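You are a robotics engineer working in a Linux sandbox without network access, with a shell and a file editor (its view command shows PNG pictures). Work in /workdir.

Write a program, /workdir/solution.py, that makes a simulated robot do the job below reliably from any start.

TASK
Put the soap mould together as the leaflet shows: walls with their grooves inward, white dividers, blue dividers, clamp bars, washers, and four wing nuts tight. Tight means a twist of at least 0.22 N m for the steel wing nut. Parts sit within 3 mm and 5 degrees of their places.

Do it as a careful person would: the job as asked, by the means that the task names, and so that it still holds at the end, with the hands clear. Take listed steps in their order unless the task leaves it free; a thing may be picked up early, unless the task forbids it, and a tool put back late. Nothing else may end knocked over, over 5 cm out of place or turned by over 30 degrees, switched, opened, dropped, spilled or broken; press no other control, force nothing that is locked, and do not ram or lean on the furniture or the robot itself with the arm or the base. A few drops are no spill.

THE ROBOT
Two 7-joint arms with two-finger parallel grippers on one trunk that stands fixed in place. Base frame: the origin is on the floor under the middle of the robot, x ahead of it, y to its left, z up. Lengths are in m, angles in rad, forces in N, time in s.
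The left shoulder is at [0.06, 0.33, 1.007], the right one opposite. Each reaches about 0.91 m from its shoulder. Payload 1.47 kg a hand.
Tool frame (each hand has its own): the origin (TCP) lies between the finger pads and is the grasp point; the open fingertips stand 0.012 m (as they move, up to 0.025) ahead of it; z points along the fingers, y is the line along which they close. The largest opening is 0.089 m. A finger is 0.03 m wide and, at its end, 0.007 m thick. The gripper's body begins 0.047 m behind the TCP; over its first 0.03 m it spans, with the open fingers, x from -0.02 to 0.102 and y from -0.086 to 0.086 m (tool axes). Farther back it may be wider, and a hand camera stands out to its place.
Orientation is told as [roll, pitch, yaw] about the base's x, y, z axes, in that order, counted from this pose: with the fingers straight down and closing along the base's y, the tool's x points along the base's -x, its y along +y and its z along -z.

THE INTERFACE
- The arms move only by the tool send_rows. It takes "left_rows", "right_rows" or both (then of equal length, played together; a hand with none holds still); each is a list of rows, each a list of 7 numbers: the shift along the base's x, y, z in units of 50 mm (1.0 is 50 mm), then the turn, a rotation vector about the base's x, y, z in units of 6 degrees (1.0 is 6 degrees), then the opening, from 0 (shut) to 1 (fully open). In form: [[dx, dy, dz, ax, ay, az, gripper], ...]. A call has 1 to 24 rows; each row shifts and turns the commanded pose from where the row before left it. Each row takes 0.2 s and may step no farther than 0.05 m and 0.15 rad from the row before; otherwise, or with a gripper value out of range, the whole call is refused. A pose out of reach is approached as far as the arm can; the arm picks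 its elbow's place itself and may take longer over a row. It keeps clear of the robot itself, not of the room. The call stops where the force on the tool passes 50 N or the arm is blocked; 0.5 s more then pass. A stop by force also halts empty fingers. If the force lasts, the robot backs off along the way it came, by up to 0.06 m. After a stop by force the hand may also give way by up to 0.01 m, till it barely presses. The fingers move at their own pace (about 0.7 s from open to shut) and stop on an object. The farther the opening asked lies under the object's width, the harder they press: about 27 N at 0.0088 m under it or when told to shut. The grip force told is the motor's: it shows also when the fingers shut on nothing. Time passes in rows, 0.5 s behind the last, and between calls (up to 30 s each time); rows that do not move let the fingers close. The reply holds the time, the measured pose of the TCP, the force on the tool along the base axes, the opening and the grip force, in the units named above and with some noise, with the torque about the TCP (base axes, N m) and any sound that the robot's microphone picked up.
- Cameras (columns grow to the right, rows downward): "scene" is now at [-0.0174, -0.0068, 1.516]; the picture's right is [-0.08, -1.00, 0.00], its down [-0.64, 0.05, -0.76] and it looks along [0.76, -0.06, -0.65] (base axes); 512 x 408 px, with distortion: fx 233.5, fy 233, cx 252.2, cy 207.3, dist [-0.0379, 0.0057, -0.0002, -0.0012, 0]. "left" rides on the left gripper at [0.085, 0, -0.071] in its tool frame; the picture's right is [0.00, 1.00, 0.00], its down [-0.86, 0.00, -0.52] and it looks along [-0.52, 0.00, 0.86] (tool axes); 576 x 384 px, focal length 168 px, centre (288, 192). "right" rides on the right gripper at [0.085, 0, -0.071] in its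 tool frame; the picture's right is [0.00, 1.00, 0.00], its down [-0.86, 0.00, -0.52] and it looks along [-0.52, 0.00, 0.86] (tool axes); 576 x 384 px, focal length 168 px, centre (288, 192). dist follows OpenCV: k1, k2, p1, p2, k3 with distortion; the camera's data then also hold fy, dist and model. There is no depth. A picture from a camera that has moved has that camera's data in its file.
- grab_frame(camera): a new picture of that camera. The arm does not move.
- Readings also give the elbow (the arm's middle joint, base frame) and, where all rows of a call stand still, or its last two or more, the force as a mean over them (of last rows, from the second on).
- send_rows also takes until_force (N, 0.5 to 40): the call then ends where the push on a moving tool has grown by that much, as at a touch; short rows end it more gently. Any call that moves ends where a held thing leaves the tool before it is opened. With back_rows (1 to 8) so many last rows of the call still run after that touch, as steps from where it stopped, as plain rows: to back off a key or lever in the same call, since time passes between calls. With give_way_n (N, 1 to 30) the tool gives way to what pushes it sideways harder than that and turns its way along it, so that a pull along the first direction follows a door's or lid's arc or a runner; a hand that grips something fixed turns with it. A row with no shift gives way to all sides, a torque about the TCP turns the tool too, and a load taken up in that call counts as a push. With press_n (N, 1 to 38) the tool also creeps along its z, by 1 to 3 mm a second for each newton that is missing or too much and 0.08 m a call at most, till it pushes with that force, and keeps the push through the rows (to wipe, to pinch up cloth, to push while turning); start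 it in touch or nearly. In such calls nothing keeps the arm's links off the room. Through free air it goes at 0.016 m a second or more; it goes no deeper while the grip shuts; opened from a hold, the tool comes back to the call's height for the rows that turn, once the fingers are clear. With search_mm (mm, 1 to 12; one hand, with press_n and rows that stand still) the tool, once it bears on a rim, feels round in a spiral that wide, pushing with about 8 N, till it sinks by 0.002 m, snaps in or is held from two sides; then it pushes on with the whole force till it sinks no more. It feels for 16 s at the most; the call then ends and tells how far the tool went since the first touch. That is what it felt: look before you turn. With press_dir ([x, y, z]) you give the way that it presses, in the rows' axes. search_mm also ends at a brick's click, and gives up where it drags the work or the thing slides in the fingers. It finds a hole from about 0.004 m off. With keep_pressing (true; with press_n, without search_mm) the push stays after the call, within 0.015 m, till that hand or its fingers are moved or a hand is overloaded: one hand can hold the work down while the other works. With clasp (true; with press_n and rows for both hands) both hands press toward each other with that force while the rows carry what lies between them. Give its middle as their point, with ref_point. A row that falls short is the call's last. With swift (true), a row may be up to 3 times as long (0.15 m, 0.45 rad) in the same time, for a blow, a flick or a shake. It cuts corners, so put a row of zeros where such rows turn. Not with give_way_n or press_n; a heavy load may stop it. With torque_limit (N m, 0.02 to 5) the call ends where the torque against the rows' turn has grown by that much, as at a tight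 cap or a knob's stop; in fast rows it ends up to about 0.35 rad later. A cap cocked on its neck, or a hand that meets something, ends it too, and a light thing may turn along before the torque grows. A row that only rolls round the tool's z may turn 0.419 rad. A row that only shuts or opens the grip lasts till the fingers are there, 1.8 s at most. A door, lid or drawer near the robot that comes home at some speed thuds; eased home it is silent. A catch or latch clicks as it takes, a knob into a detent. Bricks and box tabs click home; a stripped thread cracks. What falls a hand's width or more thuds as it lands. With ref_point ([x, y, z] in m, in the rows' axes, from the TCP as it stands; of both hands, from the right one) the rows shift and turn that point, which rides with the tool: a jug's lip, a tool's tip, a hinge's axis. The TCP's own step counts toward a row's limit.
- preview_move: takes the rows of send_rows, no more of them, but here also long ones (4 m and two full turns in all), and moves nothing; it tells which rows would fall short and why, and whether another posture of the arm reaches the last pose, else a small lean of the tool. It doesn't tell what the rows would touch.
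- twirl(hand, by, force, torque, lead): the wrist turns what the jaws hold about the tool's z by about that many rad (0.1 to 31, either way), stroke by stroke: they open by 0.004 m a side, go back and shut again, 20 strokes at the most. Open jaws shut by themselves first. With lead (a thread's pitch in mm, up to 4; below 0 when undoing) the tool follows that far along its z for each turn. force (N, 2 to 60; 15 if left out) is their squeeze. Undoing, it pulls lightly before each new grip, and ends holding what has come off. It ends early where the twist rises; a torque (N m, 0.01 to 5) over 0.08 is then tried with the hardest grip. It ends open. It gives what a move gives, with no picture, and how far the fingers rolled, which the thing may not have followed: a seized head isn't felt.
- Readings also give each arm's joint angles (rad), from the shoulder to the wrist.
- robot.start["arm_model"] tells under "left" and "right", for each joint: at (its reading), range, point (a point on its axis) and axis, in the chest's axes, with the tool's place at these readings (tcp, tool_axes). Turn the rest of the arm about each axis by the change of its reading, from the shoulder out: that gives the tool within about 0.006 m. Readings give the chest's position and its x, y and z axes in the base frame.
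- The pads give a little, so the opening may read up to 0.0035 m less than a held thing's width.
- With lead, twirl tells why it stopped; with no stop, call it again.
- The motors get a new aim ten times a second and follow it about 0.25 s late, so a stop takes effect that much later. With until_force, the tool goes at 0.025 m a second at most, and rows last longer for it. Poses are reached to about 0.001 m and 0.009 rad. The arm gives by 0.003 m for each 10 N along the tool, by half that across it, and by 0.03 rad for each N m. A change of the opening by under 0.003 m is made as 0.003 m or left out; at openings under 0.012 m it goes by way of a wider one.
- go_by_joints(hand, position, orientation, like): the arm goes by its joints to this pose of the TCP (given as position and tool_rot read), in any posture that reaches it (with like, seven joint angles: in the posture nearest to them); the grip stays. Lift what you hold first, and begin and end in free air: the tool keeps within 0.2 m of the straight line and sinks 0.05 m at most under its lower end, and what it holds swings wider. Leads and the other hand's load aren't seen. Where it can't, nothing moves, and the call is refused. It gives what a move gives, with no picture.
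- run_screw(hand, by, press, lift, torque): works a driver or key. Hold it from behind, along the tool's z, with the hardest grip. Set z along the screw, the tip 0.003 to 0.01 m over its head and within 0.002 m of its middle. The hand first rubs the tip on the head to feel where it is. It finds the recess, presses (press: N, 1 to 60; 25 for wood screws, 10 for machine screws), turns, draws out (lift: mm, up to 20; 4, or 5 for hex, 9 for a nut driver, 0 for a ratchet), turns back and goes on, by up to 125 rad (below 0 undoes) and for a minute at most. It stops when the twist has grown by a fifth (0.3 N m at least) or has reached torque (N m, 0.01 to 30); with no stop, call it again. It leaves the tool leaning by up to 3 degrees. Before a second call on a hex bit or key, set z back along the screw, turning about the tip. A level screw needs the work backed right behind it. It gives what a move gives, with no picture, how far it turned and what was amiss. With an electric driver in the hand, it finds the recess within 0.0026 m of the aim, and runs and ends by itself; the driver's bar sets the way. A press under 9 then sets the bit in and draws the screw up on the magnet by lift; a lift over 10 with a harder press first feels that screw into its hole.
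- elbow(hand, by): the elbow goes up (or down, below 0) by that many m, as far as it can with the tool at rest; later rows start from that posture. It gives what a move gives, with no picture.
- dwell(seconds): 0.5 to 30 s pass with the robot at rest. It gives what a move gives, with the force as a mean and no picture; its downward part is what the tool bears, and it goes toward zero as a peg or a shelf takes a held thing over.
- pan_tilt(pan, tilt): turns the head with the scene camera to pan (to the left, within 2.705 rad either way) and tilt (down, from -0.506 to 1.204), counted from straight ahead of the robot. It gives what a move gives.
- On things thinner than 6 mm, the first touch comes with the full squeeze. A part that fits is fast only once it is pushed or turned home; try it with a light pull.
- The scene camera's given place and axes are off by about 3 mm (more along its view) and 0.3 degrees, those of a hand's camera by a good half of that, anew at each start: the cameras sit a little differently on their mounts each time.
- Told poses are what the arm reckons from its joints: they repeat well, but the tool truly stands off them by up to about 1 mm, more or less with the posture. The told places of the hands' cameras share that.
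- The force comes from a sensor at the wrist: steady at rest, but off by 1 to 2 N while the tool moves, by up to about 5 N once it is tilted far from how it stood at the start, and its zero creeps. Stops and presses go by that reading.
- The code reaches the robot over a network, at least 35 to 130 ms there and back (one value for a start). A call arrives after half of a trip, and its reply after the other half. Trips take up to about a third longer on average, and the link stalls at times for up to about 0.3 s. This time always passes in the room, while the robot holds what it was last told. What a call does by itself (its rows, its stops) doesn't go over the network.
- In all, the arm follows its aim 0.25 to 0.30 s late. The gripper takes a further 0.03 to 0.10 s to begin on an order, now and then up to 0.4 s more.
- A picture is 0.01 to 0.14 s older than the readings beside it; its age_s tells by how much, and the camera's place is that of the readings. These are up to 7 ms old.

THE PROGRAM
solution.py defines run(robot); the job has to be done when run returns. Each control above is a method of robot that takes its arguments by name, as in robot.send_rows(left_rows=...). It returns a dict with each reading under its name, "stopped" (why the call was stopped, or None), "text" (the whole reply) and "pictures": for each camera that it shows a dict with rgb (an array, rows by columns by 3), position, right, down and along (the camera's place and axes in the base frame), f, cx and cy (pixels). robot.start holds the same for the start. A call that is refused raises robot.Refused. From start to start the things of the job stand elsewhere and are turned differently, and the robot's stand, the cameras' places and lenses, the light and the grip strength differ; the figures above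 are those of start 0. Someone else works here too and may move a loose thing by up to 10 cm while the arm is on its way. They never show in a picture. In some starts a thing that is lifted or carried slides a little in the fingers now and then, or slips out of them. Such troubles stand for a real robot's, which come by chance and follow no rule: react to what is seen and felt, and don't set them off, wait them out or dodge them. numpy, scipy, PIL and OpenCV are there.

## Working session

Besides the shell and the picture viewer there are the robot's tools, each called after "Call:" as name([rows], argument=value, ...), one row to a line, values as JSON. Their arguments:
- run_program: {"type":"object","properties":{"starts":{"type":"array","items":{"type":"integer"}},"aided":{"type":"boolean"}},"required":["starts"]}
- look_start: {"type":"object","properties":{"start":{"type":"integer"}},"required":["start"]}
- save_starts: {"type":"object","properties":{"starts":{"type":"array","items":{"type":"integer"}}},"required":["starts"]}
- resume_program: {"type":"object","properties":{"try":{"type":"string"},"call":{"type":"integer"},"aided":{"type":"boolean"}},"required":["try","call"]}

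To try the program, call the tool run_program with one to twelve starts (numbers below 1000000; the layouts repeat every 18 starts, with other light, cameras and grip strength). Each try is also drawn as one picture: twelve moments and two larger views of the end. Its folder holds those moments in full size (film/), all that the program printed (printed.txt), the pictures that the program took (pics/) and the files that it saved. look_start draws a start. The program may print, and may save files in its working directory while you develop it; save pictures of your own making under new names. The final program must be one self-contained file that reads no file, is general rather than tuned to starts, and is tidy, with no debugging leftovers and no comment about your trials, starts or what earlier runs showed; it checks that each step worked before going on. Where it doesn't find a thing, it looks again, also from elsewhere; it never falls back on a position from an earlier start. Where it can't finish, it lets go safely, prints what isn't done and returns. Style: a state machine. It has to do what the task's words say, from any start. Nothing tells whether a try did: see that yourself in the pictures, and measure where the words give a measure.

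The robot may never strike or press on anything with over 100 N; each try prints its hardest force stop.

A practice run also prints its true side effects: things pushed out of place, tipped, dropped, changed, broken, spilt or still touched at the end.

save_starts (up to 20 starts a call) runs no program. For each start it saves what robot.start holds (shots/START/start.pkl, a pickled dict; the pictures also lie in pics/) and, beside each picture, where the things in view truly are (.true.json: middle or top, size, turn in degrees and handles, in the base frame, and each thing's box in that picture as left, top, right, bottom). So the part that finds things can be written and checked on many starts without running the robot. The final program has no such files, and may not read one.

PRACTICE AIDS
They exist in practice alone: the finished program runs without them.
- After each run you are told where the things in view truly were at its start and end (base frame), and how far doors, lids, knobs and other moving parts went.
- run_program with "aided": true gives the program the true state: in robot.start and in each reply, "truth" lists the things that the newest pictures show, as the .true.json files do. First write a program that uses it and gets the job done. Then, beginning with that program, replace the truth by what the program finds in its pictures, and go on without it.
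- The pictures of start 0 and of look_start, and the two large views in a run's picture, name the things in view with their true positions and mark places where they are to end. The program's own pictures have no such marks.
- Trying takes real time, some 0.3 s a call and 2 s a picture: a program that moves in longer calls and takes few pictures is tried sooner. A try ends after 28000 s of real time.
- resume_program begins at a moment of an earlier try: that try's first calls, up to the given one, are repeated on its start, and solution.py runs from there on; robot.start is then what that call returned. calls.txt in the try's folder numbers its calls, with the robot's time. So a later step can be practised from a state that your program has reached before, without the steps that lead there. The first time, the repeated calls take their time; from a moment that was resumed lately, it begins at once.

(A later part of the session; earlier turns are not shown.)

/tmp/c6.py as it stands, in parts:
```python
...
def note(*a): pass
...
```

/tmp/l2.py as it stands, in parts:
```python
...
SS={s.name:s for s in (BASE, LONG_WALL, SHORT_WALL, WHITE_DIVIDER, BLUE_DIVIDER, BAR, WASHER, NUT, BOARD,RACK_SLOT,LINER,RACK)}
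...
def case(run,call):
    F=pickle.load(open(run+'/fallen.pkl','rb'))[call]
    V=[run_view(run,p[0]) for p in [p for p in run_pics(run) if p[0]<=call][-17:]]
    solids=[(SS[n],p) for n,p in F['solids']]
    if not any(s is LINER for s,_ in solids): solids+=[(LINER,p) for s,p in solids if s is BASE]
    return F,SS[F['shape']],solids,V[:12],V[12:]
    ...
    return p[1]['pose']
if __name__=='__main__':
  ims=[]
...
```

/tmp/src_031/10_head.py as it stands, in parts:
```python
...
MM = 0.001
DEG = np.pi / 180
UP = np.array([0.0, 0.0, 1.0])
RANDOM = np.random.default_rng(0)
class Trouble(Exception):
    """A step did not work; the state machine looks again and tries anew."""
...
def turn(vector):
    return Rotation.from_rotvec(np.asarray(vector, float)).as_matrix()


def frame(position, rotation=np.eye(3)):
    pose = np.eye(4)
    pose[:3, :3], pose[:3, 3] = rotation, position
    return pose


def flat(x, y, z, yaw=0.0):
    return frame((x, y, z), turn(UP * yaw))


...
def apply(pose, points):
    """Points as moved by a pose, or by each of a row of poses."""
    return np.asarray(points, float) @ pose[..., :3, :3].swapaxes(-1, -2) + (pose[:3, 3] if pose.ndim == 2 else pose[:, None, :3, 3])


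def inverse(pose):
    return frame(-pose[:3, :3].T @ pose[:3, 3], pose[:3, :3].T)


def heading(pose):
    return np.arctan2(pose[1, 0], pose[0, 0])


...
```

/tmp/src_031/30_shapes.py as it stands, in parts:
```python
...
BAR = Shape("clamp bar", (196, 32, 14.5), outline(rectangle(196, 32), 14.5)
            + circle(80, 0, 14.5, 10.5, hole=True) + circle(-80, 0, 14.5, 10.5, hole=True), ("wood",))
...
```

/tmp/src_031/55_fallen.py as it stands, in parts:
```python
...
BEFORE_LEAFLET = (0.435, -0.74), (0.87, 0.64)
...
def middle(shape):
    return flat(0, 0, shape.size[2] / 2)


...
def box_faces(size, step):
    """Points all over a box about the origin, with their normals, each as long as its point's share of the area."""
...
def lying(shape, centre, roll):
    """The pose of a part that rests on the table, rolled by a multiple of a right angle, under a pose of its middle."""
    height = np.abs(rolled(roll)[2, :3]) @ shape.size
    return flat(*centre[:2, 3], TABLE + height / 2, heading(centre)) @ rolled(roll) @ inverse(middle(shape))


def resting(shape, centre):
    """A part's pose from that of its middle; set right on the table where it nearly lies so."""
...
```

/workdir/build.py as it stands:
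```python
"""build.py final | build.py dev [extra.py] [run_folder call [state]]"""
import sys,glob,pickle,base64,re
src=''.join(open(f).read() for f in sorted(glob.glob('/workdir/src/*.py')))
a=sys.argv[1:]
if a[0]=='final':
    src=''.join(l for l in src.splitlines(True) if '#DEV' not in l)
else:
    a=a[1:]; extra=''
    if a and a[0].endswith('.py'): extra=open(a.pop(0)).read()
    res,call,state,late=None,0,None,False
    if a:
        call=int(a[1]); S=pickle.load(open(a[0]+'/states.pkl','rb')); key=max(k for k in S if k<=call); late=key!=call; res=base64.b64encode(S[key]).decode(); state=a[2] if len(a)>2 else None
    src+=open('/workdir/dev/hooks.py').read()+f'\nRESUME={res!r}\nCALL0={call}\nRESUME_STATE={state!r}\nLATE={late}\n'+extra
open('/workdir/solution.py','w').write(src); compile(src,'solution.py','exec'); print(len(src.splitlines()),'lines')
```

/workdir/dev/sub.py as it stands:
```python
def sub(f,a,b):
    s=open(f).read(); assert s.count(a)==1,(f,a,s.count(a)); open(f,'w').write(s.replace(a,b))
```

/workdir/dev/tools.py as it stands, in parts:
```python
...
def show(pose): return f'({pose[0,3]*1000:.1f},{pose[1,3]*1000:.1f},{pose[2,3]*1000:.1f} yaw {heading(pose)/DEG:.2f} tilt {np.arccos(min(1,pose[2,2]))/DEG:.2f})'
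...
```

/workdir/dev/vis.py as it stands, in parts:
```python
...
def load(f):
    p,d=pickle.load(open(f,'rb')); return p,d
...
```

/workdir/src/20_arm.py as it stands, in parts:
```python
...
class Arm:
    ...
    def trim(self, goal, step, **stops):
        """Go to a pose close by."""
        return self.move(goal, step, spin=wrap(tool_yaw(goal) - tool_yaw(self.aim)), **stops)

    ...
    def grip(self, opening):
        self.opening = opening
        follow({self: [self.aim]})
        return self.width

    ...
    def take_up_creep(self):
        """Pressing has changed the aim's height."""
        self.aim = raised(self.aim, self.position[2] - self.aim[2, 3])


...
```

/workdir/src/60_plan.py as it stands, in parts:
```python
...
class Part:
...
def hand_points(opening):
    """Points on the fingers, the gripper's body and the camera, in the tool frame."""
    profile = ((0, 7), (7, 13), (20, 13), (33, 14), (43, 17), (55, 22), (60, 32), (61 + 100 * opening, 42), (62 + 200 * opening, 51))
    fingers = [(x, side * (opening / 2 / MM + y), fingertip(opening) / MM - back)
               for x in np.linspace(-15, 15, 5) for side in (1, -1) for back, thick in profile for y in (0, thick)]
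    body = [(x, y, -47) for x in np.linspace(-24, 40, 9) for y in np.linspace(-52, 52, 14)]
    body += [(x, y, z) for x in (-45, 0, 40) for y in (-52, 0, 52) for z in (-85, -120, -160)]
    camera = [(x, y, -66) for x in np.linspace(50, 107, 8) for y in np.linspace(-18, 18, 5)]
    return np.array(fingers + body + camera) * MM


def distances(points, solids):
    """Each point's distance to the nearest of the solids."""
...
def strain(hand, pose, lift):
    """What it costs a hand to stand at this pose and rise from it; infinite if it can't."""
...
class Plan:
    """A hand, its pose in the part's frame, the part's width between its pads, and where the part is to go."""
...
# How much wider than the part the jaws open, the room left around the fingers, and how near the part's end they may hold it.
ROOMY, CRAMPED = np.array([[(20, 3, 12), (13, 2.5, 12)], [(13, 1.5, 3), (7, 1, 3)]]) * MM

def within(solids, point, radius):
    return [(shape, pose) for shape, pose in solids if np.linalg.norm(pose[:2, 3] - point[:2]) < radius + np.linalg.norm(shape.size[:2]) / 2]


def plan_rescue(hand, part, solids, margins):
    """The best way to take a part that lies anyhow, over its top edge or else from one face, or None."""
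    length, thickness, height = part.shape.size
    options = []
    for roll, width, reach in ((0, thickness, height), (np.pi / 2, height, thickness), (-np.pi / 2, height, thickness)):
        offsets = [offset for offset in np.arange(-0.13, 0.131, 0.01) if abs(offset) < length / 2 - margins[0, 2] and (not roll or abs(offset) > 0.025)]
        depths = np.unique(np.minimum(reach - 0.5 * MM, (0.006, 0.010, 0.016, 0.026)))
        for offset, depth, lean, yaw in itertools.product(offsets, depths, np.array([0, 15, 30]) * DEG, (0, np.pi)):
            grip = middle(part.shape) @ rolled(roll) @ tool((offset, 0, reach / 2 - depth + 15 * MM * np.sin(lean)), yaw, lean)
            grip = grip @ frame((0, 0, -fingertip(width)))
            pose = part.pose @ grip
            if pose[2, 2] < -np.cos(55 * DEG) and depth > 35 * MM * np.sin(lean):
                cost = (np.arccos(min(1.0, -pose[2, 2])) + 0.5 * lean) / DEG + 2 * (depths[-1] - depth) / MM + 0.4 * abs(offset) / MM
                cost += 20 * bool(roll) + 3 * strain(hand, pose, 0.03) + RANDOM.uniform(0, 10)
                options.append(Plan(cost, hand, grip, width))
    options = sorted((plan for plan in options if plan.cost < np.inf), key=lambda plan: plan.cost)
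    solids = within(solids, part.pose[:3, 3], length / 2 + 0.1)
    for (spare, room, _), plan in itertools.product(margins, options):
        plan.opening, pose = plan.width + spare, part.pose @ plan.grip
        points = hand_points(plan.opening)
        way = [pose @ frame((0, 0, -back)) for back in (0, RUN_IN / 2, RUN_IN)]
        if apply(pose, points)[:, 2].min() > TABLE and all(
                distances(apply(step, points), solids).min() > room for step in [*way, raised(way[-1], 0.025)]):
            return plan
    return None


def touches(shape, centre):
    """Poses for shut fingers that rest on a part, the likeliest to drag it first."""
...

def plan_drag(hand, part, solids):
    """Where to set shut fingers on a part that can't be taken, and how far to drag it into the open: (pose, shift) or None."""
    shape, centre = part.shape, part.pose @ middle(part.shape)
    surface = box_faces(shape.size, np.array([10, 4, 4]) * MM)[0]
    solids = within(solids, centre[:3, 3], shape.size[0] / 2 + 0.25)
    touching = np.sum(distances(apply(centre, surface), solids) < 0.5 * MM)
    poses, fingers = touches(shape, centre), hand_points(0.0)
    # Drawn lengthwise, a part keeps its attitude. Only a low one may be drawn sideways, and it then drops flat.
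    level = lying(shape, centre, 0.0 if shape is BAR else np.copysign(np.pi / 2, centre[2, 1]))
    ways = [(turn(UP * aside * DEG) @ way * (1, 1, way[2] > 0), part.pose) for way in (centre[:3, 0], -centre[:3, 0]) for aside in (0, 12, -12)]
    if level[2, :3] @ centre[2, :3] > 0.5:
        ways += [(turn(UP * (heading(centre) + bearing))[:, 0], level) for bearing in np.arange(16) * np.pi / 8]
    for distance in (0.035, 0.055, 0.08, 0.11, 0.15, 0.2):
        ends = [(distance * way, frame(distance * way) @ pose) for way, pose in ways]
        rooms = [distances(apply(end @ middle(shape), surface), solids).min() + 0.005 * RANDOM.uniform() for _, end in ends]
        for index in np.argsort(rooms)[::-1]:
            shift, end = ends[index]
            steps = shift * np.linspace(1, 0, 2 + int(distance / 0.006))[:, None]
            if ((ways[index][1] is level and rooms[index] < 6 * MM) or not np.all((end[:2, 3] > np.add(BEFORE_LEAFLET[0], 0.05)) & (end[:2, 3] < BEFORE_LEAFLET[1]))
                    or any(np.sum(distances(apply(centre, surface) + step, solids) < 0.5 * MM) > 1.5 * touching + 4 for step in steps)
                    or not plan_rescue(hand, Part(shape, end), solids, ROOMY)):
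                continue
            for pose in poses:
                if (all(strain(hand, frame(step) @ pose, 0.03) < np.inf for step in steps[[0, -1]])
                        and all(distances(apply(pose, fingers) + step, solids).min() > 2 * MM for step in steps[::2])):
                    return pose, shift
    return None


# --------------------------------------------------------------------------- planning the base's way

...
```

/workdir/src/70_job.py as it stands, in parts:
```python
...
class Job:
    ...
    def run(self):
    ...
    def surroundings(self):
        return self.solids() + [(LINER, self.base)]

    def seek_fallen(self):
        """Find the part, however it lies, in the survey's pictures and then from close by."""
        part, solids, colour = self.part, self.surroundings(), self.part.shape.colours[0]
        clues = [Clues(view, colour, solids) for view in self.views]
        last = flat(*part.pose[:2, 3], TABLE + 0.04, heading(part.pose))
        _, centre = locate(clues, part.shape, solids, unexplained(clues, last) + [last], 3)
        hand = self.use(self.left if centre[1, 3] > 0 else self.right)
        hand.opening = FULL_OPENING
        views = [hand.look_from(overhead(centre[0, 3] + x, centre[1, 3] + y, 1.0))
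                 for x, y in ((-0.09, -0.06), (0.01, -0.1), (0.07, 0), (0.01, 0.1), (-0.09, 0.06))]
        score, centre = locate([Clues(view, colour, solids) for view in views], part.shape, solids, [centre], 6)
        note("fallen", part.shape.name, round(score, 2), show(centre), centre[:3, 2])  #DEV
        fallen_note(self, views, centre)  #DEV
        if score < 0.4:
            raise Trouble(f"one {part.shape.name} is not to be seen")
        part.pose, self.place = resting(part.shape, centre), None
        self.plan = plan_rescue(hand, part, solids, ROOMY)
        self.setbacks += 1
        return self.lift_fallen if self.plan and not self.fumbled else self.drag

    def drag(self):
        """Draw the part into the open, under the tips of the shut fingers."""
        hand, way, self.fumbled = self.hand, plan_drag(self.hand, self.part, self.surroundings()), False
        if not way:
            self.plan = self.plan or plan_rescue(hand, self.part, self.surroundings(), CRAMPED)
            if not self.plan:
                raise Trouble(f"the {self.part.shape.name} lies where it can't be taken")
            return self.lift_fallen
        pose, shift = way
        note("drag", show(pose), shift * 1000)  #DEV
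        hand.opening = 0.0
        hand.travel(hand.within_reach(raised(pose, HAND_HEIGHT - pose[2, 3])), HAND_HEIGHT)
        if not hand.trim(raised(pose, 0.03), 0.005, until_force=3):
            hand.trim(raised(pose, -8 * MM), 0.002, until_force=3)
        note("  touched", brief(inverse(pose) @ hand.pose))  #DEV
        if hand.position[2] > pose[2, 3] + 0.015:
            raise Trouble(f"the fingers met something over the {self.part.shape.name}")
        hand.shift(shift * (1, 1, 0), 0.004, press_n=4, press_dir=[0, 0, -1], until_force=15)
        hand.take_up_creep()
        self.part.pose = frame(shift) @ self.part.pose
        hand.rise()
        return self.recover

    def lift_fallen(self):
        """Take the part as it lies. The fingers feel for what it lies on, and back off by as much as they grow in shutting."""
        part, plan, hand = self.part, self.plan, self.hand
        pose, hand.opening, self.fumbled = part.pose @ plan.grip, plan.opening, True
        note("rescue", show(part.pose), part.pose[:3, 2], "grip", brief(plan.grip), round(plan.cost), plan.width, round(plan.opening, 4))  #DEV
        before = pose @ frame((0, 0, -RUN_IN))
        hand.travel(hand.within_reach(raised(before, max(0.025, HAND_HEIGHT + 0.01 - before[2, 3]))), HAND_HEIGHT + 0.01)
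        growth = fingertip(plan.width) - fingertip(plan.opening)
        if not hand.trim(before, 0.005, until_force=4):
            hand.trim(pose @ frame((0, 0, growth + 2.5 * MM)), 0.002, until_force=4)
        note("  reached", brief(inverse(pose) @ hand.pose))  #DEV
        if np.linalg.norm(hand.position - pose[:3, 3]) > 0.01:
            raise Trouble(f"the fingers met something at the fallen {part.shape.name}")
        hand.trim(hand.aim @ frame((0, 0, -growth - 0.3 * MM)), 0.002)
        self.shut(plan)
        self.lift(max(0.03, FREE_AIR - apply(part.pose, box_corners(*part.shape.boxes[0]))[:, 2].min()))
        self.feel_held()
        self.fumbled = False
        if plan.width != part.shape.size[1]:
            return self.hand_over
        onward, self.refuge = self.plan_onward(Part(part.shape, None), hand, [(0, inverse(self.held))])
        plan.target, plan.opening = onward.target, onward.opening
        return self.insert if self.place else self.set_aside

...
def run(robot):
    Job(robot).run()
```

```bash
cd /workdir && rm -rf /tmp/src_032 && cp -r src /tmp/src_032 && python - <<'E'
exec(open('dev/sub.py').read())
sub('src/60_plan.py',"for x in np.linspace(-15, 15, 5) for side","for x in np.linspace(-15, 15, 7) for side")
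s=open('src/60_plan.py').read()
a=s.index('def plan_drag('); b=s.index('# --------------------------------------------------------------------------- planning the base')
s=s[:a]+'''def plan_drag(hand, part, solids, margins):
    """A way to drag a part under shut fingers to where it can be taken with these margins (with none, just elsewhere), or None."""
    shape, centre = part.shape, part.pose @ middle(part.shape)
    surface, core = (box_faces(size, np.array([10, 4, 4]) * MM)[0] for size in (shape.size, np.maximum(shape.size - 6 * MM, MM)))
    solids = within(solids, centre[:3, 3], shape.size[0] / 2 + 0.25)
    poses, fingers = touches(shape, centre), hand_points(0.0)

    def overlap(shift):
        return np.sum(distances(apply(centre, core) + shift, solids) == 0)

    # Drawn lengthwise, a part keeps its attitude. Only a low one may be drawn sideways, and it then drops flat.
    level = lying(shape, centre, 0.0 if shape is BAR else np.copysign(np.pi / 2, centre[2, 1]))
    ways = [(turn(UP * aside * DEG) @ way * (1, 1, way[2] > 0), part.pose) for way in (centre[:3, 0], -centre[:3, 0]) for aside in (0, 12, -12)]
    if level[2, :3] @ centre[2, :3] > 0.5:
        ways += [(turn(UP * (heading(centre) + bearing))[:, 0], level) for bearing in np.arange(16) * np.pi / 8]
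    for distance in (0.035, 0.055, 0.08, 0.11, 0.15, 0.2) if margins else (0.08, 0.055, 0.035):
        ends = [(distance * way, frame(distance * way) @ pose) for way, pose in ways]
        rooms = [distances(apply(end @ middle(shape), surface), solids).min() + 0.005 * RANDOM.uniform() for _, end in ends]
        for index in np.argsort(rooms)[::-1]:
            shift, end = ends[index]
            steps = shift * np.linspace(1, 0, 2 + int(distance / 0.006))[:, None]
            inside = np.all((end[:2, 3] > np.add(BEFORE_LEAFLET[0], 0.05)) & (end[:2, 3] < BEFORE_LEAFLET[1]))
            if (not inside or (ways[index][1] is level and rooms[index] < 6 * MM) or max(map(overlap, steps)) > 1.5 * overlap(0) + 2
                    or (margins and not plan_rescue(hand, Part(shape, end), solids, margins))):
                continue
            for pose in poses:
                if (all(strain(hand, frame(step) @ pose, 0.03) < np.inf for step in steps[[0, -1]])
                        and all(distances(apply(pose, fingers) + step, solids).min() > 2 * MM for step in steps[::2])):
                    return Plan(0, hand, inverse(part.pose) @ pose, 0.0, frame(shift) @ part.pose)
    return None


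'''+s[b:]
open('src/60_plan.py','w').write(s)
sub('src/60_plan.py','''ROOMY, CRAMPED = np.array([[(20, 3, 12), (13, 2.5, 12)], [(13, 1.5, 3), (7, 1, 3)]]) * MM''','''ROOMY = (20 * MM, 3 * MM, 12 * MM), (13 * MM, 2.5 * MM, 12 * MM)
CRAMPED = (13 * MM, 1.5 * MM, 3 * MM), (7 * MM, 1 * MM, 3 * MM)''')
sub('src/60_plan.py',"margins[0, 2]","margins[0][2]")
sub('src/70_job.py','''        self.plan = plan_rescue(hand, part, solids, ROOMY)
        self.setbacks += 1
        return self.lift_fallen if self.plan and not self.fumbled else self.drag
''','''        remedies = [(plan_rescue, ROOMY), (plan_drag, ROOMY), (plan_rescue, CRAMPED), (plan_drag, None)]
        for planner, margins in sorted(remedies, key=lambda remedy: self.fumbled and remedy[0] is plan_rescue):
            self.plan = planner(hand, part, solids, margins)
            if self.plan:
                self.setbacks += 1
                return self.lift_fallen if planner is plan_rescue else self.drag
        raise Trouble(f"the {part.shape.name} lies where it can't be taken")
''')
sub('src/70_job.py','''        hand, way, self.fumbled = self.hand, plan_drag(self.hand, self.part, self.surroundings()), False
        if not way:
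            self.plan = self.plan or plan_rescue(hand, self.part, self.surroundings(), CRAMPED)
            if not self.plan:
                raise Trouble(f"the {self.part.shape.name} lies where it can't be taken")
            return self.lift_fallen
        pose, shift = way
        note("drag", show(pose), shift * 1000)  #DEV
        hand.opening = 0.0
''','''        part, plan, hand = self.part, self.plan, self.hand
        pose, hand.opening, self.fumbled = part.pose @ plan.grip, 0.0, False
        note("drag", show(pose), (plan.target - part.pose)[:3, 3] * 1000)  #DEV
''')
sub('src/70_job.py','''            raise Trouble(f"the fingers met something over the {self.part.shape.name}")
        hand.shift(shift * (1, 1, 0), 0.004, press_n=4, press_dir=[0, 0, -1], until_force=15)
        hand.take_up_creep()
        self.part.pose = frame(shift) @ self.part.pose
''','''            raise Trouble(f"the fingers met something over the {part.shape.name}")
        hand.shift((plan.target - part.pose)[:3, 3] * (1, 1, 0), 0.004, press_n=4, press_dir=[0, 0, -1], until_force=15)
        hand.take_up_creep()
        part.pose = plan.target
''')
sub('src/70_job.py','''        hand.trim(hand.aim @ frame((0, 0, -growth - 0.3 * MM)), 0.002)
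''','''        uphill = (plan.opening - plan.width) / 2 * abs(pose[2, 1] / pose[2, 2])
        hand.trim(hand.aim @ frame((0, 0, -max(0.0, growth - uphill) - 0.3 * MM)), 0.002)
''')
E
cat > /tmp/d1.py <<'E'
src=open('/tmp/l2.py').read(); exec(src[:src.index("if __name__")])
def hand(side):
    h=object.__new__(Hand); h.side=side; h.outward=1 if side=='left' else -1; return h
for a in sys.argv[1:]:
    run,*calls=a.split(':'); run=glob.glob('runs/'+run+'*')[0]
    for call,F in pickle.load(open(run+'/fallen.pkl','rb')).items():
        if calls and str(call) not in calls: continue
        shape=SS[F['shape']]; solids=[(SS[n],p) for n,p in F['solids']]; part=Part(shape,resting(shape,F['centre'])); h=hand(F['side'])
        out=[]
        for pl,m in [(plan_rescue, ROOMY), (plan_drag, ROOMY), (plan_rescue, CRAMPED), (plan_drag, None)]:
            t=time.time(); p=pl(h,part,solids,m)
            out.append((p and ((round(p.grip[0,3]*1000),p.width,round(p.opening,3)) if pl is plan_rescue else ((p.target-part.pose)[:3,3]*1000).round().tolist()),round(time.time()-t,1)))
        print(run[5:],call,shape.name,show(F['centre']),str(out).replace('np.float64',''))
E
python build.py dev; head -20 /tmp/l2.py; OMP_NUM_THREADS=1 python /tmp/d1.py 032_start71 032_start72 032_start67 032_start79 032_start80 032_start81
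```

```text
1910 lines
exec(open('/workdir/dev/tools.py').read())
import time
SS={s.name:s for s in (BASE, LONG_WALL, SHORT_WALL, WHITE_DIVIDER, BLUE_DIVIDER, BAR, WASHER, NUT, BOARD,RACK_SLOT,LINER,RACK)}
def draw(v,shape,centre,half=(130,90),k=3):
    u=v.project(centre[None,:3,3])[0]; x=int(np.clip(u[0]-half[0],0,576-2*half[0])); y=int(np.clip(u[1]-half[1],0,384-2*half[1]))
    im=overlay(v,[],k,gamma=0.85)
    P=apply(centre,sketch(shape)[0])
    for uv in v.project(P): cv2.circle(im,tuple(np.int32(np.round(((uv+0.5)*k-0.5)*8))),12,(255,0,255),-1,cv2.LINE_AA,3)
    return im[y*k:(y+2*half[1])*k,x*k:(x+2*half[0])*k]
def case(run,call):
    F=pickle.load(open(run+'/fallen.pkl','rb'))[call]
    V=[run_view(run,p[0]) for p in [p for p in run_pics(run) if p[0]<=call][-17:]]
    solids=[(SS[n],p) for n,p in F['solids']]
    if not any(s is LINER for s,_ in solids): solids+=[(LINER,p) for s,p in solids if s is BASE]
    return F,SS[F['shape']],solids,V[:12],V[12:]
def err(F,centre):
    t=F['truth']
    return t and (np.round((centre[:3,3]-t['centre'])*1000,1).tolist(),'tilt',t['tilt'],round(np.arccos(centre[2,2])/DEG),'yaw',t['yaw'],round(heading(centre)/DEG))
def last_pose(run,call):
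    p=run_state(run,call)['rest']['part']
032_start71 158 long wall (718.7,129.6,762.9 yaw 168.72 tilt 89.68) [((30, (0.045), (0.065)), 0.1), ([7.0, 34.0, 0.0], 0.2), ((30, (0.045), (0.058)), 0.1), ([67.0, 44.0, 0.0], 0.1)]
032_start71 294 short wall (712.3,259.5,748.0 yaw 156.91 tilt 89.09) [((30, (0.045), (0.065)), 0.0), ([32.0, -14.0, 0.0], 0.1), ((30, (0.045), (0.058)), 0.0), ([74.0, -31.0, 0.0], 0.0)]
032_start71 442 blue divider (630.2,-188.9,743.8 yaw -175.95 tilt 90.35) [(None, 0.1), (None, 1.4), (None, 0.1), ([80.0, 6.0, 0.0], 0.1)]
032_start71 481 blue divider (630.2,-189.0,743.7 yaw -175.88 tilt 88.52) [(None, 0.0), (None, 1.4), (None, 0.1), ([80.0, 6.0, 0.0], 0.2)]
032_start71 518 blue divider (630.4,-189.0,743.1 yaw -175.76 tilt 89.71) [(None, 0.1), (None, 1.4), (None, 0.1), ([80.0, 6.0, 0.0], 0.2)]
032_start71 557 blue divider (630.1,-188.8,744.0 yaw -176.02 tilt 90.67) [(None, 0.1), (None, 2.0), (None, 0.2), ([80.0, 6.0, 2.0], 0.1)]
032_start71 594 blue divider (630.2,-188.8,743.6 yaw -175.95 tilt 90.21) [(None, 0.1), (None, 1.5), (None, 0.1), ([80.0, 6.0, 0.0], 0.1)]
032_start71 633 blue divider (630.3,-188.8,743.8 yaw -176.13 tilt 89.43) [(None, 0.0), (None, 1.5), (None, 0.1), ([80.0, 5.0, 0.0], 0.2)]
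032_start71 670 blue divider (630.3,-188.8,743.6 yaw -175.97 tilt 90.13) [(None, 0.0), (None, 1.4), (None, 0.1), ([80.0, 6.0, 0.0], 0.1)]
032_start71 709 blue divider (630.1,-189.0,743.7 yaw -175.83 tilt 90.02) [(None, 0.1), (None, 1.5), (None, 0.1), ([80.0, 6.0, 0.0], 0.1)]
032_start72 238 white divider (624.0,-199.2,750.3 yaw -178.77 tilt 76.91) [((-30, (0.055), (0.075)), 0.0), ([35.0, 1.0, 0.0], 0.1), ((-30, (0.055), (0.068)), 0.0), ([79.0, -15.0, 0.0], 0.1)]
032_start72 282 white divider (624.9,-204.3,749.4 yaw 175.75 tilt 77.06) [((-30, (0.055), (0.075)), 0.0), ([35.0, 5.0, 0.0], 0.1), ((-40, (0.055), (0.068)), 0.0), ([80.0, -6.0, 0.0], 0.1)]
032_start72 328 white divider (620.6,-207.7,748.7 yaw 172.34 tilt 77.85) [((-30, (0.055), (0.075)), 0.0), ([35.0, -5.0, 0.0], 0.1), ((-30, (0.055), (0.068)), 0.0), ([79.0, -11.0, 1.0], 0.1)]
032_start72 372 white divider (654.8,-204.4,748.0 yaw 175.64 tilt 91.82) [((-30, (0.055), (0.075)), 0.0), ([34.0, -10.0, 0.0], 0.1), ((-40, (0.055), (0.068)), 0.0), ([80.0, -6.0, 0.0], 0.1)]
032_start72 466 blue divider (643.2,-191.4,754.7 yaw -161.65 tilt 72.12) [((-40, (0.055), (0.075)), 0.0), ([35.0, 4.0, 0.0], 0.1), ((30, (0.055), (0.068)), 0.0), ([79.0, 9.0, 0.0], 0.1)]
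032_start72 512 blue divider (642.1,-182.6,755.9 yaw -152.00 tilt 70.21) [((-40, (0.055), (0.075)), 0.0), ([34.0, 10.0, 0.0], 0.1), ((-30, (0.055), (0.068)), 0.0), ([80.0, 8.0, 0.0], 0.1)]
032_start72 556 blue divider (656.3,-178.9,752.8 yaw -143.41 tilt 67.42) [(None, 0.0), ([35.0, -5.0, 0.0], 0.1), (None, 0.1), ([78.0, 19.0, 0.0], 0.1)]
032_start72 602 blue divider (682.5,-183.7,743.5 yaw -141.28 tilt 89.30) [((-30, (0.055), (0.075)), 0.0), ([34.0, 10.0, 0.0], 0.1), ((-30, (0.055), (0.068)), 0.0), ([62.0, 50.0, 0.0], 0.1)]
032_start72 692 blue divider (600.3,512.1,743.2 yaw 134.76 tilt 89.92) [((30, (0.055), (0.075)), 0.0), ([25.0, 25.0, 0.0], 0.0), ((30, (0.055), (0.068)), 0.0), ([31.0, 74.0, 0.0], 0.0)]
032_start72 779 blue divider (619.5,-572.0,750.4 yaw -89.88 tilt 73.01) [((-40, (0.055), (0.075)), 0.0), ([35.0, 0.0, 0.0], 0.1), (None, 0.1), ([74.0, -30.0, 0.0], 0.0)]
032_start72 825 blue divider (620.4,-571.8,746.0 yaw -90.42 tilt 81.73) [(None, 0.1), ([35.0, -0.0, 0.0], 0.1), (None, 0.1), ([74.0, -31.0, 0.0], 0.0)]
032_start72 869 blue divider (651.1,-581.5,743.3 yaw -89.97 tilt 88.81) [((40, (0.055), (0.075)), 0.0), ([25.0, -25.0, 0.0], 0.1), ((30, (0.055), (0.068)), 0.0), ([57.0, -57.0, 0.0], 0.0)]
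032_start72 960 blue divider (581.4,490.8,768.0 yaw 134.98 tilt 179.22) [(None, 0.0), (None, 0.7), (None, 0.0), ([-44.0, 67.0, 0.0], 0.0)]
032_start72 999 blue divider (581.6,490.8,768.0 yaw 135.03 tilt 0.99) [((0, (0.004), (0.024)), 0.0), ([-19.0, 29.0, 0.0], 0.1), ((0, (0.004), (0.017)), 0.0), ([-44.0, 67.0, 0.0], 0.0)]
032_start67 154 long wall (720.6,167.6,751.1 yaw -176.87 tilt 90.38) [((30, (0.045), (0.065)), 0.1), ([-15.0, 32.0, 0.0], 0.1), ((30, (0.045), (0.058)), 0.1), ([77.0, 21.0, 0.0], 0.1)]
032_start67 294 short wall (675.2,129.9,747.2 yaw 113.68 tilt 91.57) [((-30, (0.045), (0.065)), 0.0), ([32.0, 14.0, 0.0], 0.1), ((-30, (0.045), (0.058)), 0.0), ([73.0, 32.0, 0.0], 0.1)]
032_start67 448 white divider (495.1,-17.3,789.1 yaw -108.26 tilt 81.71) [((60, (0.055), (0.075)), 0.0), (None, 1.6), ((60, (0.055), (0.068)), 0.0), (None, 0.4)]
032_start67 563 blue divider (675.5,-193.0,743.2 yaw 176.37 tilt 89.26) [((-30, (0.055), (0.075)), 0.0), ([34.0, -9.0, 0.0], 0.2), ((-30, (0.055), (0.068)), 0.0), ([76.0, 26.0, 0.0], 0.1)]
032_start79 293 blue divider (635.8,-199.8,743.6 yaw -175.24 tilt 89.89) [((-30, (0.055), (0.075)), 0.0), ([-31.0, -16.0, 0.0], 0.2), ((-30, (0.055), (0.068)), 0.1), ([-77.0, -23.0, 0.0], 0.2)]Traceback (most recent call last):
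  File "/tmp/d1.py", line 6, in <module>
    for call,F in pickle.load(open(run+'/fallen.pkl','rb')).items():
                              ~~~~^^^^^^^^^^^^^^^^^^^^^^^^
FileNotFoundError: [Errno 2] No such file or directory: 'runs/032_start80/fallen.pkl'
```

```bash
cd /workdir && ls runs | tr '\n' ' ' | cut -c1-3000; echo; for f in runs/0{19,20,31}_*/printed.txt; do grep -H -n -E "TROUBLE" $f | cut -c1-170; done
```

```text
002_start0 003_start0 004_start0 005_start1 006_start18 006_start19 006_start27 006_start34 007_start18 007_start19 007_start27 008_start18 008_start19 008_start27 009_start18 010_start18 011_start18 012_start18 013_start18 014_start18 015_start18 016_start18 016_start19 016_start20 016_start27 017_start38 017_start39 017_start40 017_start41 017_start42 017_start43 018_start44 018_start45 018_start46 018_start47 019_start48 019_start49 019_start50 019_start51 019_start52 019_start53 020_start54 020_start55 020_start56 020_start57 020_start58 020_start59 020_start60 020_start61 020_start62 020_start63 020_start64 020_start65 021_start57 022_start57 023_start57 024_start0 025_start66 026_start67 026_start68 026_start69 026_start70 030_start67 030_start68 030_start69 030_start70 030_start71 030_start72 031_start73 031_start74 031_start75 031_start76 031_start77 031_start78 032_start67 032_start71 032_start72 032_start79 032_start80 032_start81 
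```

```bash
cd /workdir && cat dev/hooks.py; cat dev/drop.py; cat lg; cat /tmp/rs.sh
```

```text
import pickle, base64, time as _time
_LOG = open("log.txt", "w"); _STATE = {}; _TRUTH = {}
_now = [0.0, 0]
def note(*a):
    print(f"[{_now[1]} {_now[0]:.0f}s]", *[np.round(x * 1.0, 2).tolist() if isinstance(x, np.ndarray) else x for x in a], file=_LOG, flush=True)
def show(p): return f"({p[0,3]*1000:.1f},{p[1,3]*1000:.1f},{p[2,3]*1000:.1f} {heading(p)/DEG:.2f})"
def brief(p):
    r = Rotation.from_matrix(p[:3, :3]).as_rotvec() / DEG
    return f"<{p[0,3]*1000:.1f},{p[1,3]*1000:.1f},{p[2,3]*1000:.1f} r {r[0]:.1f},{r[1]:.1f},{r[2]:.2f}>"
def about(f): return f" m={f.merit:.2f} n={f.count}"
_TR = open("trace.txt", "w")
def trace(link, control, arguments, reply):
    _now[:] = reply.get("time", _now[0]), link.count
    print(link.count, control, {k: (len(v) if "rows" in k and isinstance(v, list) else v) for k, v in arguments.items()}, "=>", reply["text"].replace("\n", " | "), file=_TR, flush=True)
    if reply.get("truth") and control == "grab_frame":
        _TRUTH[link.count] = reply["truth"], {k: v for k, v in link.readings.items() if k not in ("pictures", "truth", "text")}
        pickle.dump(_TRUTH, open("truth.pkl", "wb"))
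    if reply.get("stopped") and "until_force" not in arguments: note("  stop:", reply["stopped"])
    for line in reply["text"].split("\n"):
        if "sound" in line.lower() or "heard" in line.lower(): note("  ", line)
_SHAPES = {s.name: s for s in (BASE, LONG_WALL, SHORT_WALL, WHITE_DIVIDER, BLUE_DIVIDER, BAR, WASHER, NUT, BOARD, RACK_SLOT, LINER, RACK)}
def _pack(job, x):
    if isinstance(x, Shape): return ("@shape", x.name)
    if isinstance(x, Hand): return ("@hand", x.side)
    if isinstance(x, Place): return ("@place", job.places.index(x))
    if isinstance(x, Part): return ("@loose", job.loose.index(x)) if x in job.loose else ("@part", _pack(job, vars(x)))
    if isinstance(x, Plan): return ("@plan", _pack(job, vars(x)))
    if isinstance(x, dict): return {k: _pack(job, v) for k, v in x.items()}
    if isinstance(x, list): return [_pack(job, v) for v in x]
    if isinstance(x, tuple): return ("@tuple", [_pack(job, v) for v in x])
    return x
def _unpack(job, x):
    if isinstance(x, tuple) and x and isinstance(x[0], str) and x[0][:1] == "@":
        if x[0] == "@shape": return _SHAPES[x[1]]
        if x[0] == "@tuple": return tuple(_unpack(job, x[1]))
        if x[0] == "@hand": return getattr(job, x[1])
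        if x[0] == "@place": return job.places[x[1]]
        if x[0] == "@loose": return job.loose[x[1]]
        o = object.__new__(Part if x[0] == "@part" else Plan); vars(o).update(_unpack(job, x[1])); return o
    if isinstance(x, dict): return {k: _unpack(job, v) for k, v in x.items()}
    if isinstance(x, list): return [_unpack(job, v) for v in x]
    return x
def checkpoint(job, state):
    note("STATE", state.__name__)
    if state.__name__ == "turn_nut" and job.place.turned > 0: return
    s = dict(state=state.__name__, loose=[_pack(job, vars(p)) for p in job.loose],
             places=[_pack(job, {k: v for k, v in vars(p).items() if k not in ("shape", "poses", "entry", "name")}) for p in job.places],
             hands=[{k: v for k, v in vars(h).items() if k != "link"} for h in job.hands],
             rest=_pack(job, {k: v for k, v in vars(job).items() if k not in ("link", "left", "right", "hands", "places", "loose", "views")}))
    _STATE[job.link.count] = pickle.dumps(s)
    pickle.dump(_STATE, open("states.pkl", "wb"))
def restore(job):
    if not RESUME: return None
    s = pickle.loads(base64.b64decode(RESUME))
    job.loose = [Part(**_unpack(job, p)) for p in s["loose"]]
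    for p, v in zip(job.places, s["places"]): vars(p).update(_unpack(job, v))
    for h, v in zip(job.hands, s["hands"]): vars(h).update(v)
    vars(job).update(_unpack(job, s["rest"]))
    for h in job.hands:
        if LATE: h.aim, h.opening = h.pose, h.width
    return getattr(job, RESUME_STATE or s["state"])

_FALLEN = {}
def fallen_note(job, views, centre):
    shape = job.part.shape
    T = _TRUTH.get(job.link.count, ([],))[0]
    size = shape.size[0]
    near = min((t for t in T if abs(t["size"][0] - size) < 0.002 and abs(t["size"][1] - shape.size[1]) < 0.002), key=lambda t: np.linalg.norm(np.subtract(t["centre"], centre[:3, 3])), default=None)
    if near: note("   truth err", (centre[:3, 3] - near["centre"]) * 1000, "yaw", near["yaw"], "tilt", near["tilt"], "mine", round(np.arccos(centre[2, 2]) / DEG))
    _FALLEN[job.link.count] = dict(shape=shape.name, centre=centre, truth=near, solids=[(s.name, p) for s, p in job.surroundings()], side=job.hand.side)
    pickle.dump(_FALLEN, open("fallen.pkl", "wb"))
# dev only: lets go of some carried large parts at a random point of their way; stops at the first small part
_insert = Job.insert
_dropped = set()
def _drop_insert(self):
    if self.part.shape.small: raise SystemExit
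    index = self.places.index(self.place)
    R = np.random.default_rng([SEED, index, _seed[0]])
    if index in _dropped or R.uniform() > SHARE or index < FIRST:
        return _insert(self)
    _dropped.add(index)
    hand, place = self.hand, self.place
    nominal = min(place.poses, key=lambda pose: abs(wrap(heading(self.base @ pose) - heading(self.plan.target))))
    pose = raised(self.base @ nominal, place.entry - nominal[2, 3] + SAG)
    goal = pose @ inverse(self.held)
    path = hand.arch(goal, FREE_AIR + goal[2, 3] - pose[2, 3], 0.03)
    k = int(R.integers(0, len(path) - 1))
    rows = hand.rows(path[:k + 3])
    for row in rows[k:]: row[6] = (self.plan.width + 0.012) / FULL_OPENING
    note("DROP", self.place.name, "row", k, "of", len(path), show(path[k]))
    for first in range(0, len(rows), 24):
        self.link.call("send_rows", **{hand.side + "_rows": rows[first:first + 24]})
    hand.aim, hand.opening = hand.pose, self.plan.width + 0.012
    raise Trouble("dropped on purpose")
_drop_insert.__name__ = "insert"
Job.insert = _drop_insert
_seed = [0]
def run(robot):
    _seed[0] = int(abs(robot.start["left_position"][0] * 1e4 + robot.start["right_position"][1] * 1e6))
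    try: Job(robot).run()
    except SystemExit: print("stopped at the first small part")
#!/bin/bash
# lg RUN [tail]
grep -v ' pic \|found\|STATE' runs/$1*/log.txt | sed 's/stopped in row \([0-9]*\) ([a-z]* hand): the force on the tool changed by as much as was asked; the commanded pose now lies on the row.s line, as far along as the tool got/touch@\1/' | cut -c1-${W:-200} | tail -${2:-60}
#!/bin/bash
# rescue summary
cd /workdir; W=${W:-170} ./lg $1 2000 | grep -v 'hover\|  down\|mould (\|seated\|untwist\|tries\|ways\|survey\|seeds\|way \[\|slid\|calibr' | awk '/DROP|TROUBLE|fallen/{n=14} n>0{print; n--}' | sed 's/ the commanded pose.*//' | tail -${2:-70}
```

```bash
cd /workdir && for f in runs/0{16,17,18,19,20,31}_*/log.txt; do grep -H -B6 -E "TROUBLE.*(slipped|did not come up)" $f | grep -E "pick|STATE|thud|TROUBLE" | sed 's/runs\///; s/\/log.txt//' | cut -c1-150; done | tail -70
```

```text
017_start39:[146 282s] TROUBLE the short wall did not come up
017_start42:[358 695s] TROUBLE the blue divider did not come up
018_start45:[370 714s] TROUBLE the clamp bar did not come up
018_start46:[138 316s] TROUBLE the clamp bar did not come up
019_start49:[72 162s] TROUBLE the clamp bar did not come up
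020_start57:[210 407s] TROUBLE the blue divider did not come up
020_start58:[190 384s] TROUBLE the white divider did not come up
020_start62:[133 286s] TROUBLE the long wall did not come up
020_start63-[192 439s] STATE insert
020_start63-[194 443s] STATE lower
020_start63:[196 447s] TROUBLE the long wall slipped out of the fingers
031_start73:[179 413s] TROUBLE the long wall did not come up
031_start74:[193 404s] TROUBLE the short wall did not come up
```

```bash
cd /workdir && grep -h "SEED" runs/032_start71/*.py 2>/dev/null | head -2; ls runs/032_start71; ./mkdrop 1 0.4 0; grep -n "^SEED" solution.py
```

```text
SEED,SHARE,FIRST=1,0.4,0
    R = np.random.default_rng([SEED, index, _seed[0]])
calls.txt
fallen.pkl
film
film.png
log.txt
pics
printed.txt
solution.py
states.pkl
trace.txt
truth.pkl
1941 lines
1911:SEED,SHARE,FIRST=1,0.4,0
```

Call:
run_program(starts=[71,72,82,83], aided=true)

```text
start 71: the program ran to its end; ended at 1425 s after 695 calls; force stops 0; side effects: loaf washer2 is still touched; picture: runs/033_start71/film.png
truly, at the start (base frame, m): mould base middle [0.768, -0.028, 0.789], turned -88.0 degrees; long mould wall middle [0.717, 0.172, 0.762], turned -179.0 degrees; short mould wall middle [0.76, 0.27, 0.762], turned 177.0 degrees; clamp bar middle [0.492, -0.086, 0.747], turned -105.0 degrees; long mould wall middle [0.645, 0.224, 0.762], turned 178.0 degrees; short mould wall middle [0.736, 0.318, 0.762], turned 170.0 degrees; clamp bar middle [0.578, -0.066, 0.747], turned -82.0 degrees; long white divider middle [0.731, -0.237, 0.775], turned -3.0 degrees; long white divider middle [0.729, -0.277, 0.775], turned -3.0 degrees; short blue divider middle [0.727, -0.317, 0.775], turned -3.0 degrees; short blue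 divider middle [0.726, -0.357, 0.775], turned -3.0 degrees; short blue divider middle [0.724, -0.397, 0.775], turned -3.0 degrees; thick washer middle [0.559, 0.392, 0.752], turned -118.0 degrees; thick washer middle [0.61, 0.364, 0.752], turned -118.0 degrees; thick washer middle [0.531, 0.339, 0.752], turned -118.0 degrees; thick washer middle [0.582, 0.311, 0.752], turned -118.0 degrees
truly, at the end (base frame, m): mould base middle [0.53, -0.011, 0.789], turned -91.0 degrees; long mould wall middle [0.45, -0.01, 0.782], turned -91.0 degrees; short mould wall middle [0.532, 0.088, 0.782], turned 179.0 degrees; clamp bar middle [0.527, -0.13, 0.812], turned -1.0 degrees; long mould wall middle [0.611, -0.014, 0.782], turned 89.0 degrees; short mould wall middle [0.528, -0.112, 0.782], turned -1.0 degrees; clamp bar middle [0.533, 0.106, 0.812], turned 179.0 degrees; long white divider middle [0.506, -0.011, 0.787], turned 89.0 degrees; long white divider middle [0.554, -0.012, 0.787], turned 89.0 degrees; short blue divider middle [0.53, -0.059, 0.787], turned -1.0 degrees; short blue divider middle [0.53, -0.012, 0.787], turned -1.0 degrees; short blue divider middle [0.532, 0.036, 0.787], turned -1.0 degrees; thick washer middle [0.559, 0.391, 0.752], turned -118.0 degrees; thick washer middle [0.61, 0.364, 0.752], turned -118.0 degrees; thick washer middle [0.531, 0.337, 0.814], turned -112.0 degrees; thick washer middle [0.582, 0.311, 0.752], turned -118.0 degrees
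Setback: dropped on purpose.
Setback: dropped on purpose.
Setback: dropped on purpose.
Setback: the clamp bar did not come up.
Setback: dropped on purpose.
stopped at the first small part

start 72: the program ran to its end; ended at 2470 s after 1158 calls; force stops 0; side effects: loaf bar1 on the floor; picture: runs/033_start72/film.png
truly, at the start (base frame, m): mould base middle [0.763, -0.046, 0.789], turned -93.0 degrees; long mould wall middle [0.716, 0.149, 0.762], turned 176.0 degrees; short mould wall middle [0.739, 0.264, 0.762], turned 161.0 degrees; clamp bar middle [0.48, -0.011, 0.747], turned -98.0 degrees; long mould wall middle [0.727, 0.201, 0.762], turned 178.0 degrees; short mould wall middle [0.783, 0.348, 0.762], turned -176.0 degrees; clamp bar middle [0.6, 0.009, 0.747], turned -101.0 degrees; long white divider middle [0.754, -0.291, 0.775], turned -20.0 degrees; long white divider middle [0.74, -0.329, 0.775], turned -20.0 degrees; short blue divider middle [0.727, -0.366, 0.775], turned -20.0 degrees; short blue divider middle [0.713, -0.404, 0.775], turned -20.0 degrees; short blue divider middle [0.7, -0.442, 0.775], turned -20.0 degrees; thick washer middle [0.506, 0.335, 0.752], turned -98.0 degrees; thick washer middle [0.564, 0.327, 0.752], turned -98.0 degrees; thick washer middle [0.498, 0.276, 0.752], turned -98.0 degrees; thick washer middle [0.555, 0.268, 0.752], turned -98.0 degrees
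truly, at the end (base frame, m): mould base middle [0.528, -0.023, 0.789], turned -91.0 degrees; long mould wall middle [0.447, -0.021, 0.782], turned -91.0 degrees; short mould wall middle [0.528, -0.122, 0.782], turned -1.0 degrees; clamp bar middle [0.53, 0.096, 0.812], turned 179.0 degrees; long mould wall middle [0.609, -0.023, 0.782], turned 89.0 degrees; short mould wall middle [0.53, 0.079, 0.782], turned 179.0 degrees; clamp bar middle [0.151, -0.643, 0.007], turned -165.0 degrees; long white divider middle [0.505, -0.021, 0.787], turned -91.0 degrees; long white divider middle [0.553, -0.022, 0.787], turned 89.0 degrees; short blue divider middle [0.529, -0.069, 0.787], turned -1.0 degrees; short blue divider middle [0.53, 0.026, 0.787], turned -1.0 degrees; short blue divider middle [0.529, -0.021, 0.787], turned -1.0 degrees; thick washer middle [0.506, 0.335, 0.752], turned -98.0 degrees; thick washer middle [0.564, 0.327, 0.752], turned -98.0 degrees; thick washer middle [0.498, 0.276, 0.752], turned -98.0 degrees; thick washer middle [0.555, 0.268, 0.752], turned -98.0 degrees
Setback: the clamp bar is not where it was.
Setback: dropped on purpose.
Setback: dropped on purpose.
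Setback: dropped on purpose.
Setback: dropped on purpose.
Setback: one clamp bar is not to be seen.
Setback: one clamp bar is not to be seen.
Setback: the right arm stopped on its way: out of reach.
Setback: one clamp bar is not to be seen.
Setback: one clamp bar is not to be seen.
Setback: one clamp bar is not to be seen.
Setback: one clamp bar is not to be seen.
Setback: one clamp bar is not to be seen.
Setback: one clamp bar is not to be seen.
Setback: one clamp bar is not to be seen.
Setback: one clamp bar is not to be seen.
Setback: one clamp bar is not to be seen.
Setback: one clamp bar is not to be seen.
Setback: one clamp bar is not to be seen.
Setback: one clamp bar is not to be seen.
Setback: one clamp bar is not to be seen.
Not done: right clamp bar, far right washer, far left washer, near right washer, near left washer, far right wing nut, far left wing nut, near right wing nut, near left wing nut.

start 82: the program ran to its end; ended at 1347 s after 647 calls; force stops 0; side effects: loaf washer2 is still touched; picture: runs/033_start82/film.png
truly, at the start (base frame, m): mould base middle [0.761, -0.063, 0.789], turned -86.0 degrees; long mould wall middle [0.697, 0.152, 0.762], turned -179.0 degrees; short mould wall middle [0.834, 0.274, 0.762], turned -179.0 degrees; clamp bar middle [0.504, 0.005, 0.747], turned -87.0 degrees; long mould wall middle [0.708, 0.206, 0.762], turned -180.0 degrees; short mould wall middle [0.821, 0.323, 0.762], turned 178.0 degrees; clamp bar middle [0.576, -0.034, 0.747], turned -82.0 degrees; long white divider middle [0.74, -0.281, 0.775], turned -7.0 degrees; long white divider middle [0.735, -0.32, 0.775], turned -7.0 degrees; short blue divider middle [0.73, -0.36, 0.775], turned -7.0 degrees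; short blue divider middle [0.725, -0.4, 0.775], turned -7.0 degrees; short blue divider middle [0.72, -0.439, 0.775], turned -7.0 degrees; thick washer middle [0.563, 0.373, 0.752], turned -99.0 degrees; thick washer middle [0.62, 0.364, 0.752], turned -99.0 degrees; thick washer middle [0.553, 0.314, 0.752], turned -99.0 degrees; thick washer middle [0.61, 0.305, 0.752], turned -99.0 degrees
truly, at the end (base frame, m): mould base middle [0.525, -0.012, 0.789], turned -90.0 degrees; long mould wall middle [0.445, -0.012, 0.782], turned -91.0 degrees; short mould wall middle [0.525, 0.088, 0.782], turned 179.0 degrees; clamp bar middle [0.524, -0.131, 0.812], turned 180.0 degrees; long mould wall middle [0.606, -0.013, 0.782], turned -90.0 degrees; short mould wall middle [0.526, -0.113, 0.782], turned -1.0 degrees; clamp bar middle [0.526, 0.106, 0.812], turned 180.0 degrees; long white divider middle [0.502, -0.012, 0.787], turned 90.0 degrees; long white divider middle [0.55, -0.012, 0.787], turned -90.0 degrees; short blue divider middle [0.527, -0.06, 0.787], turned 0.0 degrees; short blue divider middle [0.526, -0.012, 0.787], turned -1.0 degrees; short blue divider middle [0.525, 0.036, 0.787], turned 0.0 degrees; thick washer middle [0.589, 0.37, 0.752], turned -102.0 degrees; thick washer middle [0.646, 0.36, 0.752], turned -101.0 degrees; thick washer middle [0.577, 0.311, 0.815], turned -112.0 degrees; thick washer middle [0.635, 0.301, 0.752], turned -107.0 degrees
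Setback: dropped on purpose.
Setback: dropped on purpose.
Setback: dropped on purpose.
Setback: dropped on purpose.
stopped at the first small part

start 83: the program ran to its end; ended at 1590 s after 778 calls; force stops 0; side effects: loaf washer3 is still touched; picture: runs/033_start83/film.png
truly, at the start (base frame, m): mould base middle [0.773, -0.047, 0.789], turned -87.0 degrees; long mould wall middle [0.667, 0.148, 0.762], turned 177.0 degrees; short mould wall middle [0.861, 0.262, 0.762], turned 165.0 degrees; clamp bar middle [0.492, -0.042, 0.747], turned -91.0 degrees; long mould wall middle [0.704, 0.2, 0.762], turned 177.0 degrees; short mould wall middle [0.725, 0.36, 0.762], turned -144.0 degrees; clamp bar middle [0.601, 0.018, 0.747], turned -106.0 degrees; long white divider middle [0.74, -0.27, 0.775], turned -5.0 degrees; long white divider middle [0.737, -0.31, 0.775], turned -5.0 degrees; short blue divider middle [0.734, -0.35, 0.775], turned -5.0 degrees; short blue divider middle [0.73, -0.39, 0.775], turned -5.0 degrees; short blue divider middle [0.727, -0.429, 0.775], turned -5.0 degrees; thick washer middle [0.524, 0.359, 0.752], turned -62.0 degrees; thick washer middle [0.575, 0.386, 0.752], turned -62.0 degrees; thick washer middle [0.553, 0.306, 0.752], turned -62.0 degrees; thick washer middle [0.604, 0.333, 0.752], turned -62.0 degrees
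truly, at the end (base frame, m): mould base middle [0.523, -0.011, 0.789], turned -91.0 degrees; long mould wall middle [0.442, -0.011, 0.782], turned -91.0 degrees; short mould wall middle [0.524, 0.088, 0.782], turned 179.0 degrees; clamp bar middle [0.52, -0.13, 0.812], turned 179.0 degrees; long mould wall middle [0.604, -0.013, 0.782], turned 89.0 degrees; short mould wall middle [0.521, -0.112, 0.782], turned -1.0 degrees; clamp bar middle [0.524, 0.106, 0.812], turned 179.0 degrees; long white divider middle [0.499, -0.012, 0.787], turned -91.0 degrees; long white divider middle [0.547, -0.012, 0.787], turned 89.0 degrees; short blue divider middle [0.524, 0.036, 0.787], turned -1.0 degrees; short blue divider middle [0.523, -0.012, 0.787], turned -1.0 degrees; short blue divider middle [0.523, -0.06, 0.787], turned -1.0 degrees; thick washer middle [0.524, 0.359, 0.752], turned -62.0 degrees; thick washer middle [0.575, 0.386, 0.752], turned -62.0 degrees; thick washer middle [0.553, 0.306, 0.752], turned -62.0 degrees; thick washer middle [0.603, 0.334, 0.814], turned -62.0 degrees
Setback: the clamp bar is not where it was.
Setback: dropped on purpose.
Setback: the fingers did not get the white divider.
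Setback: dropped on purpose.
Setback: dropped on purpose.
stopped at the first small part
```

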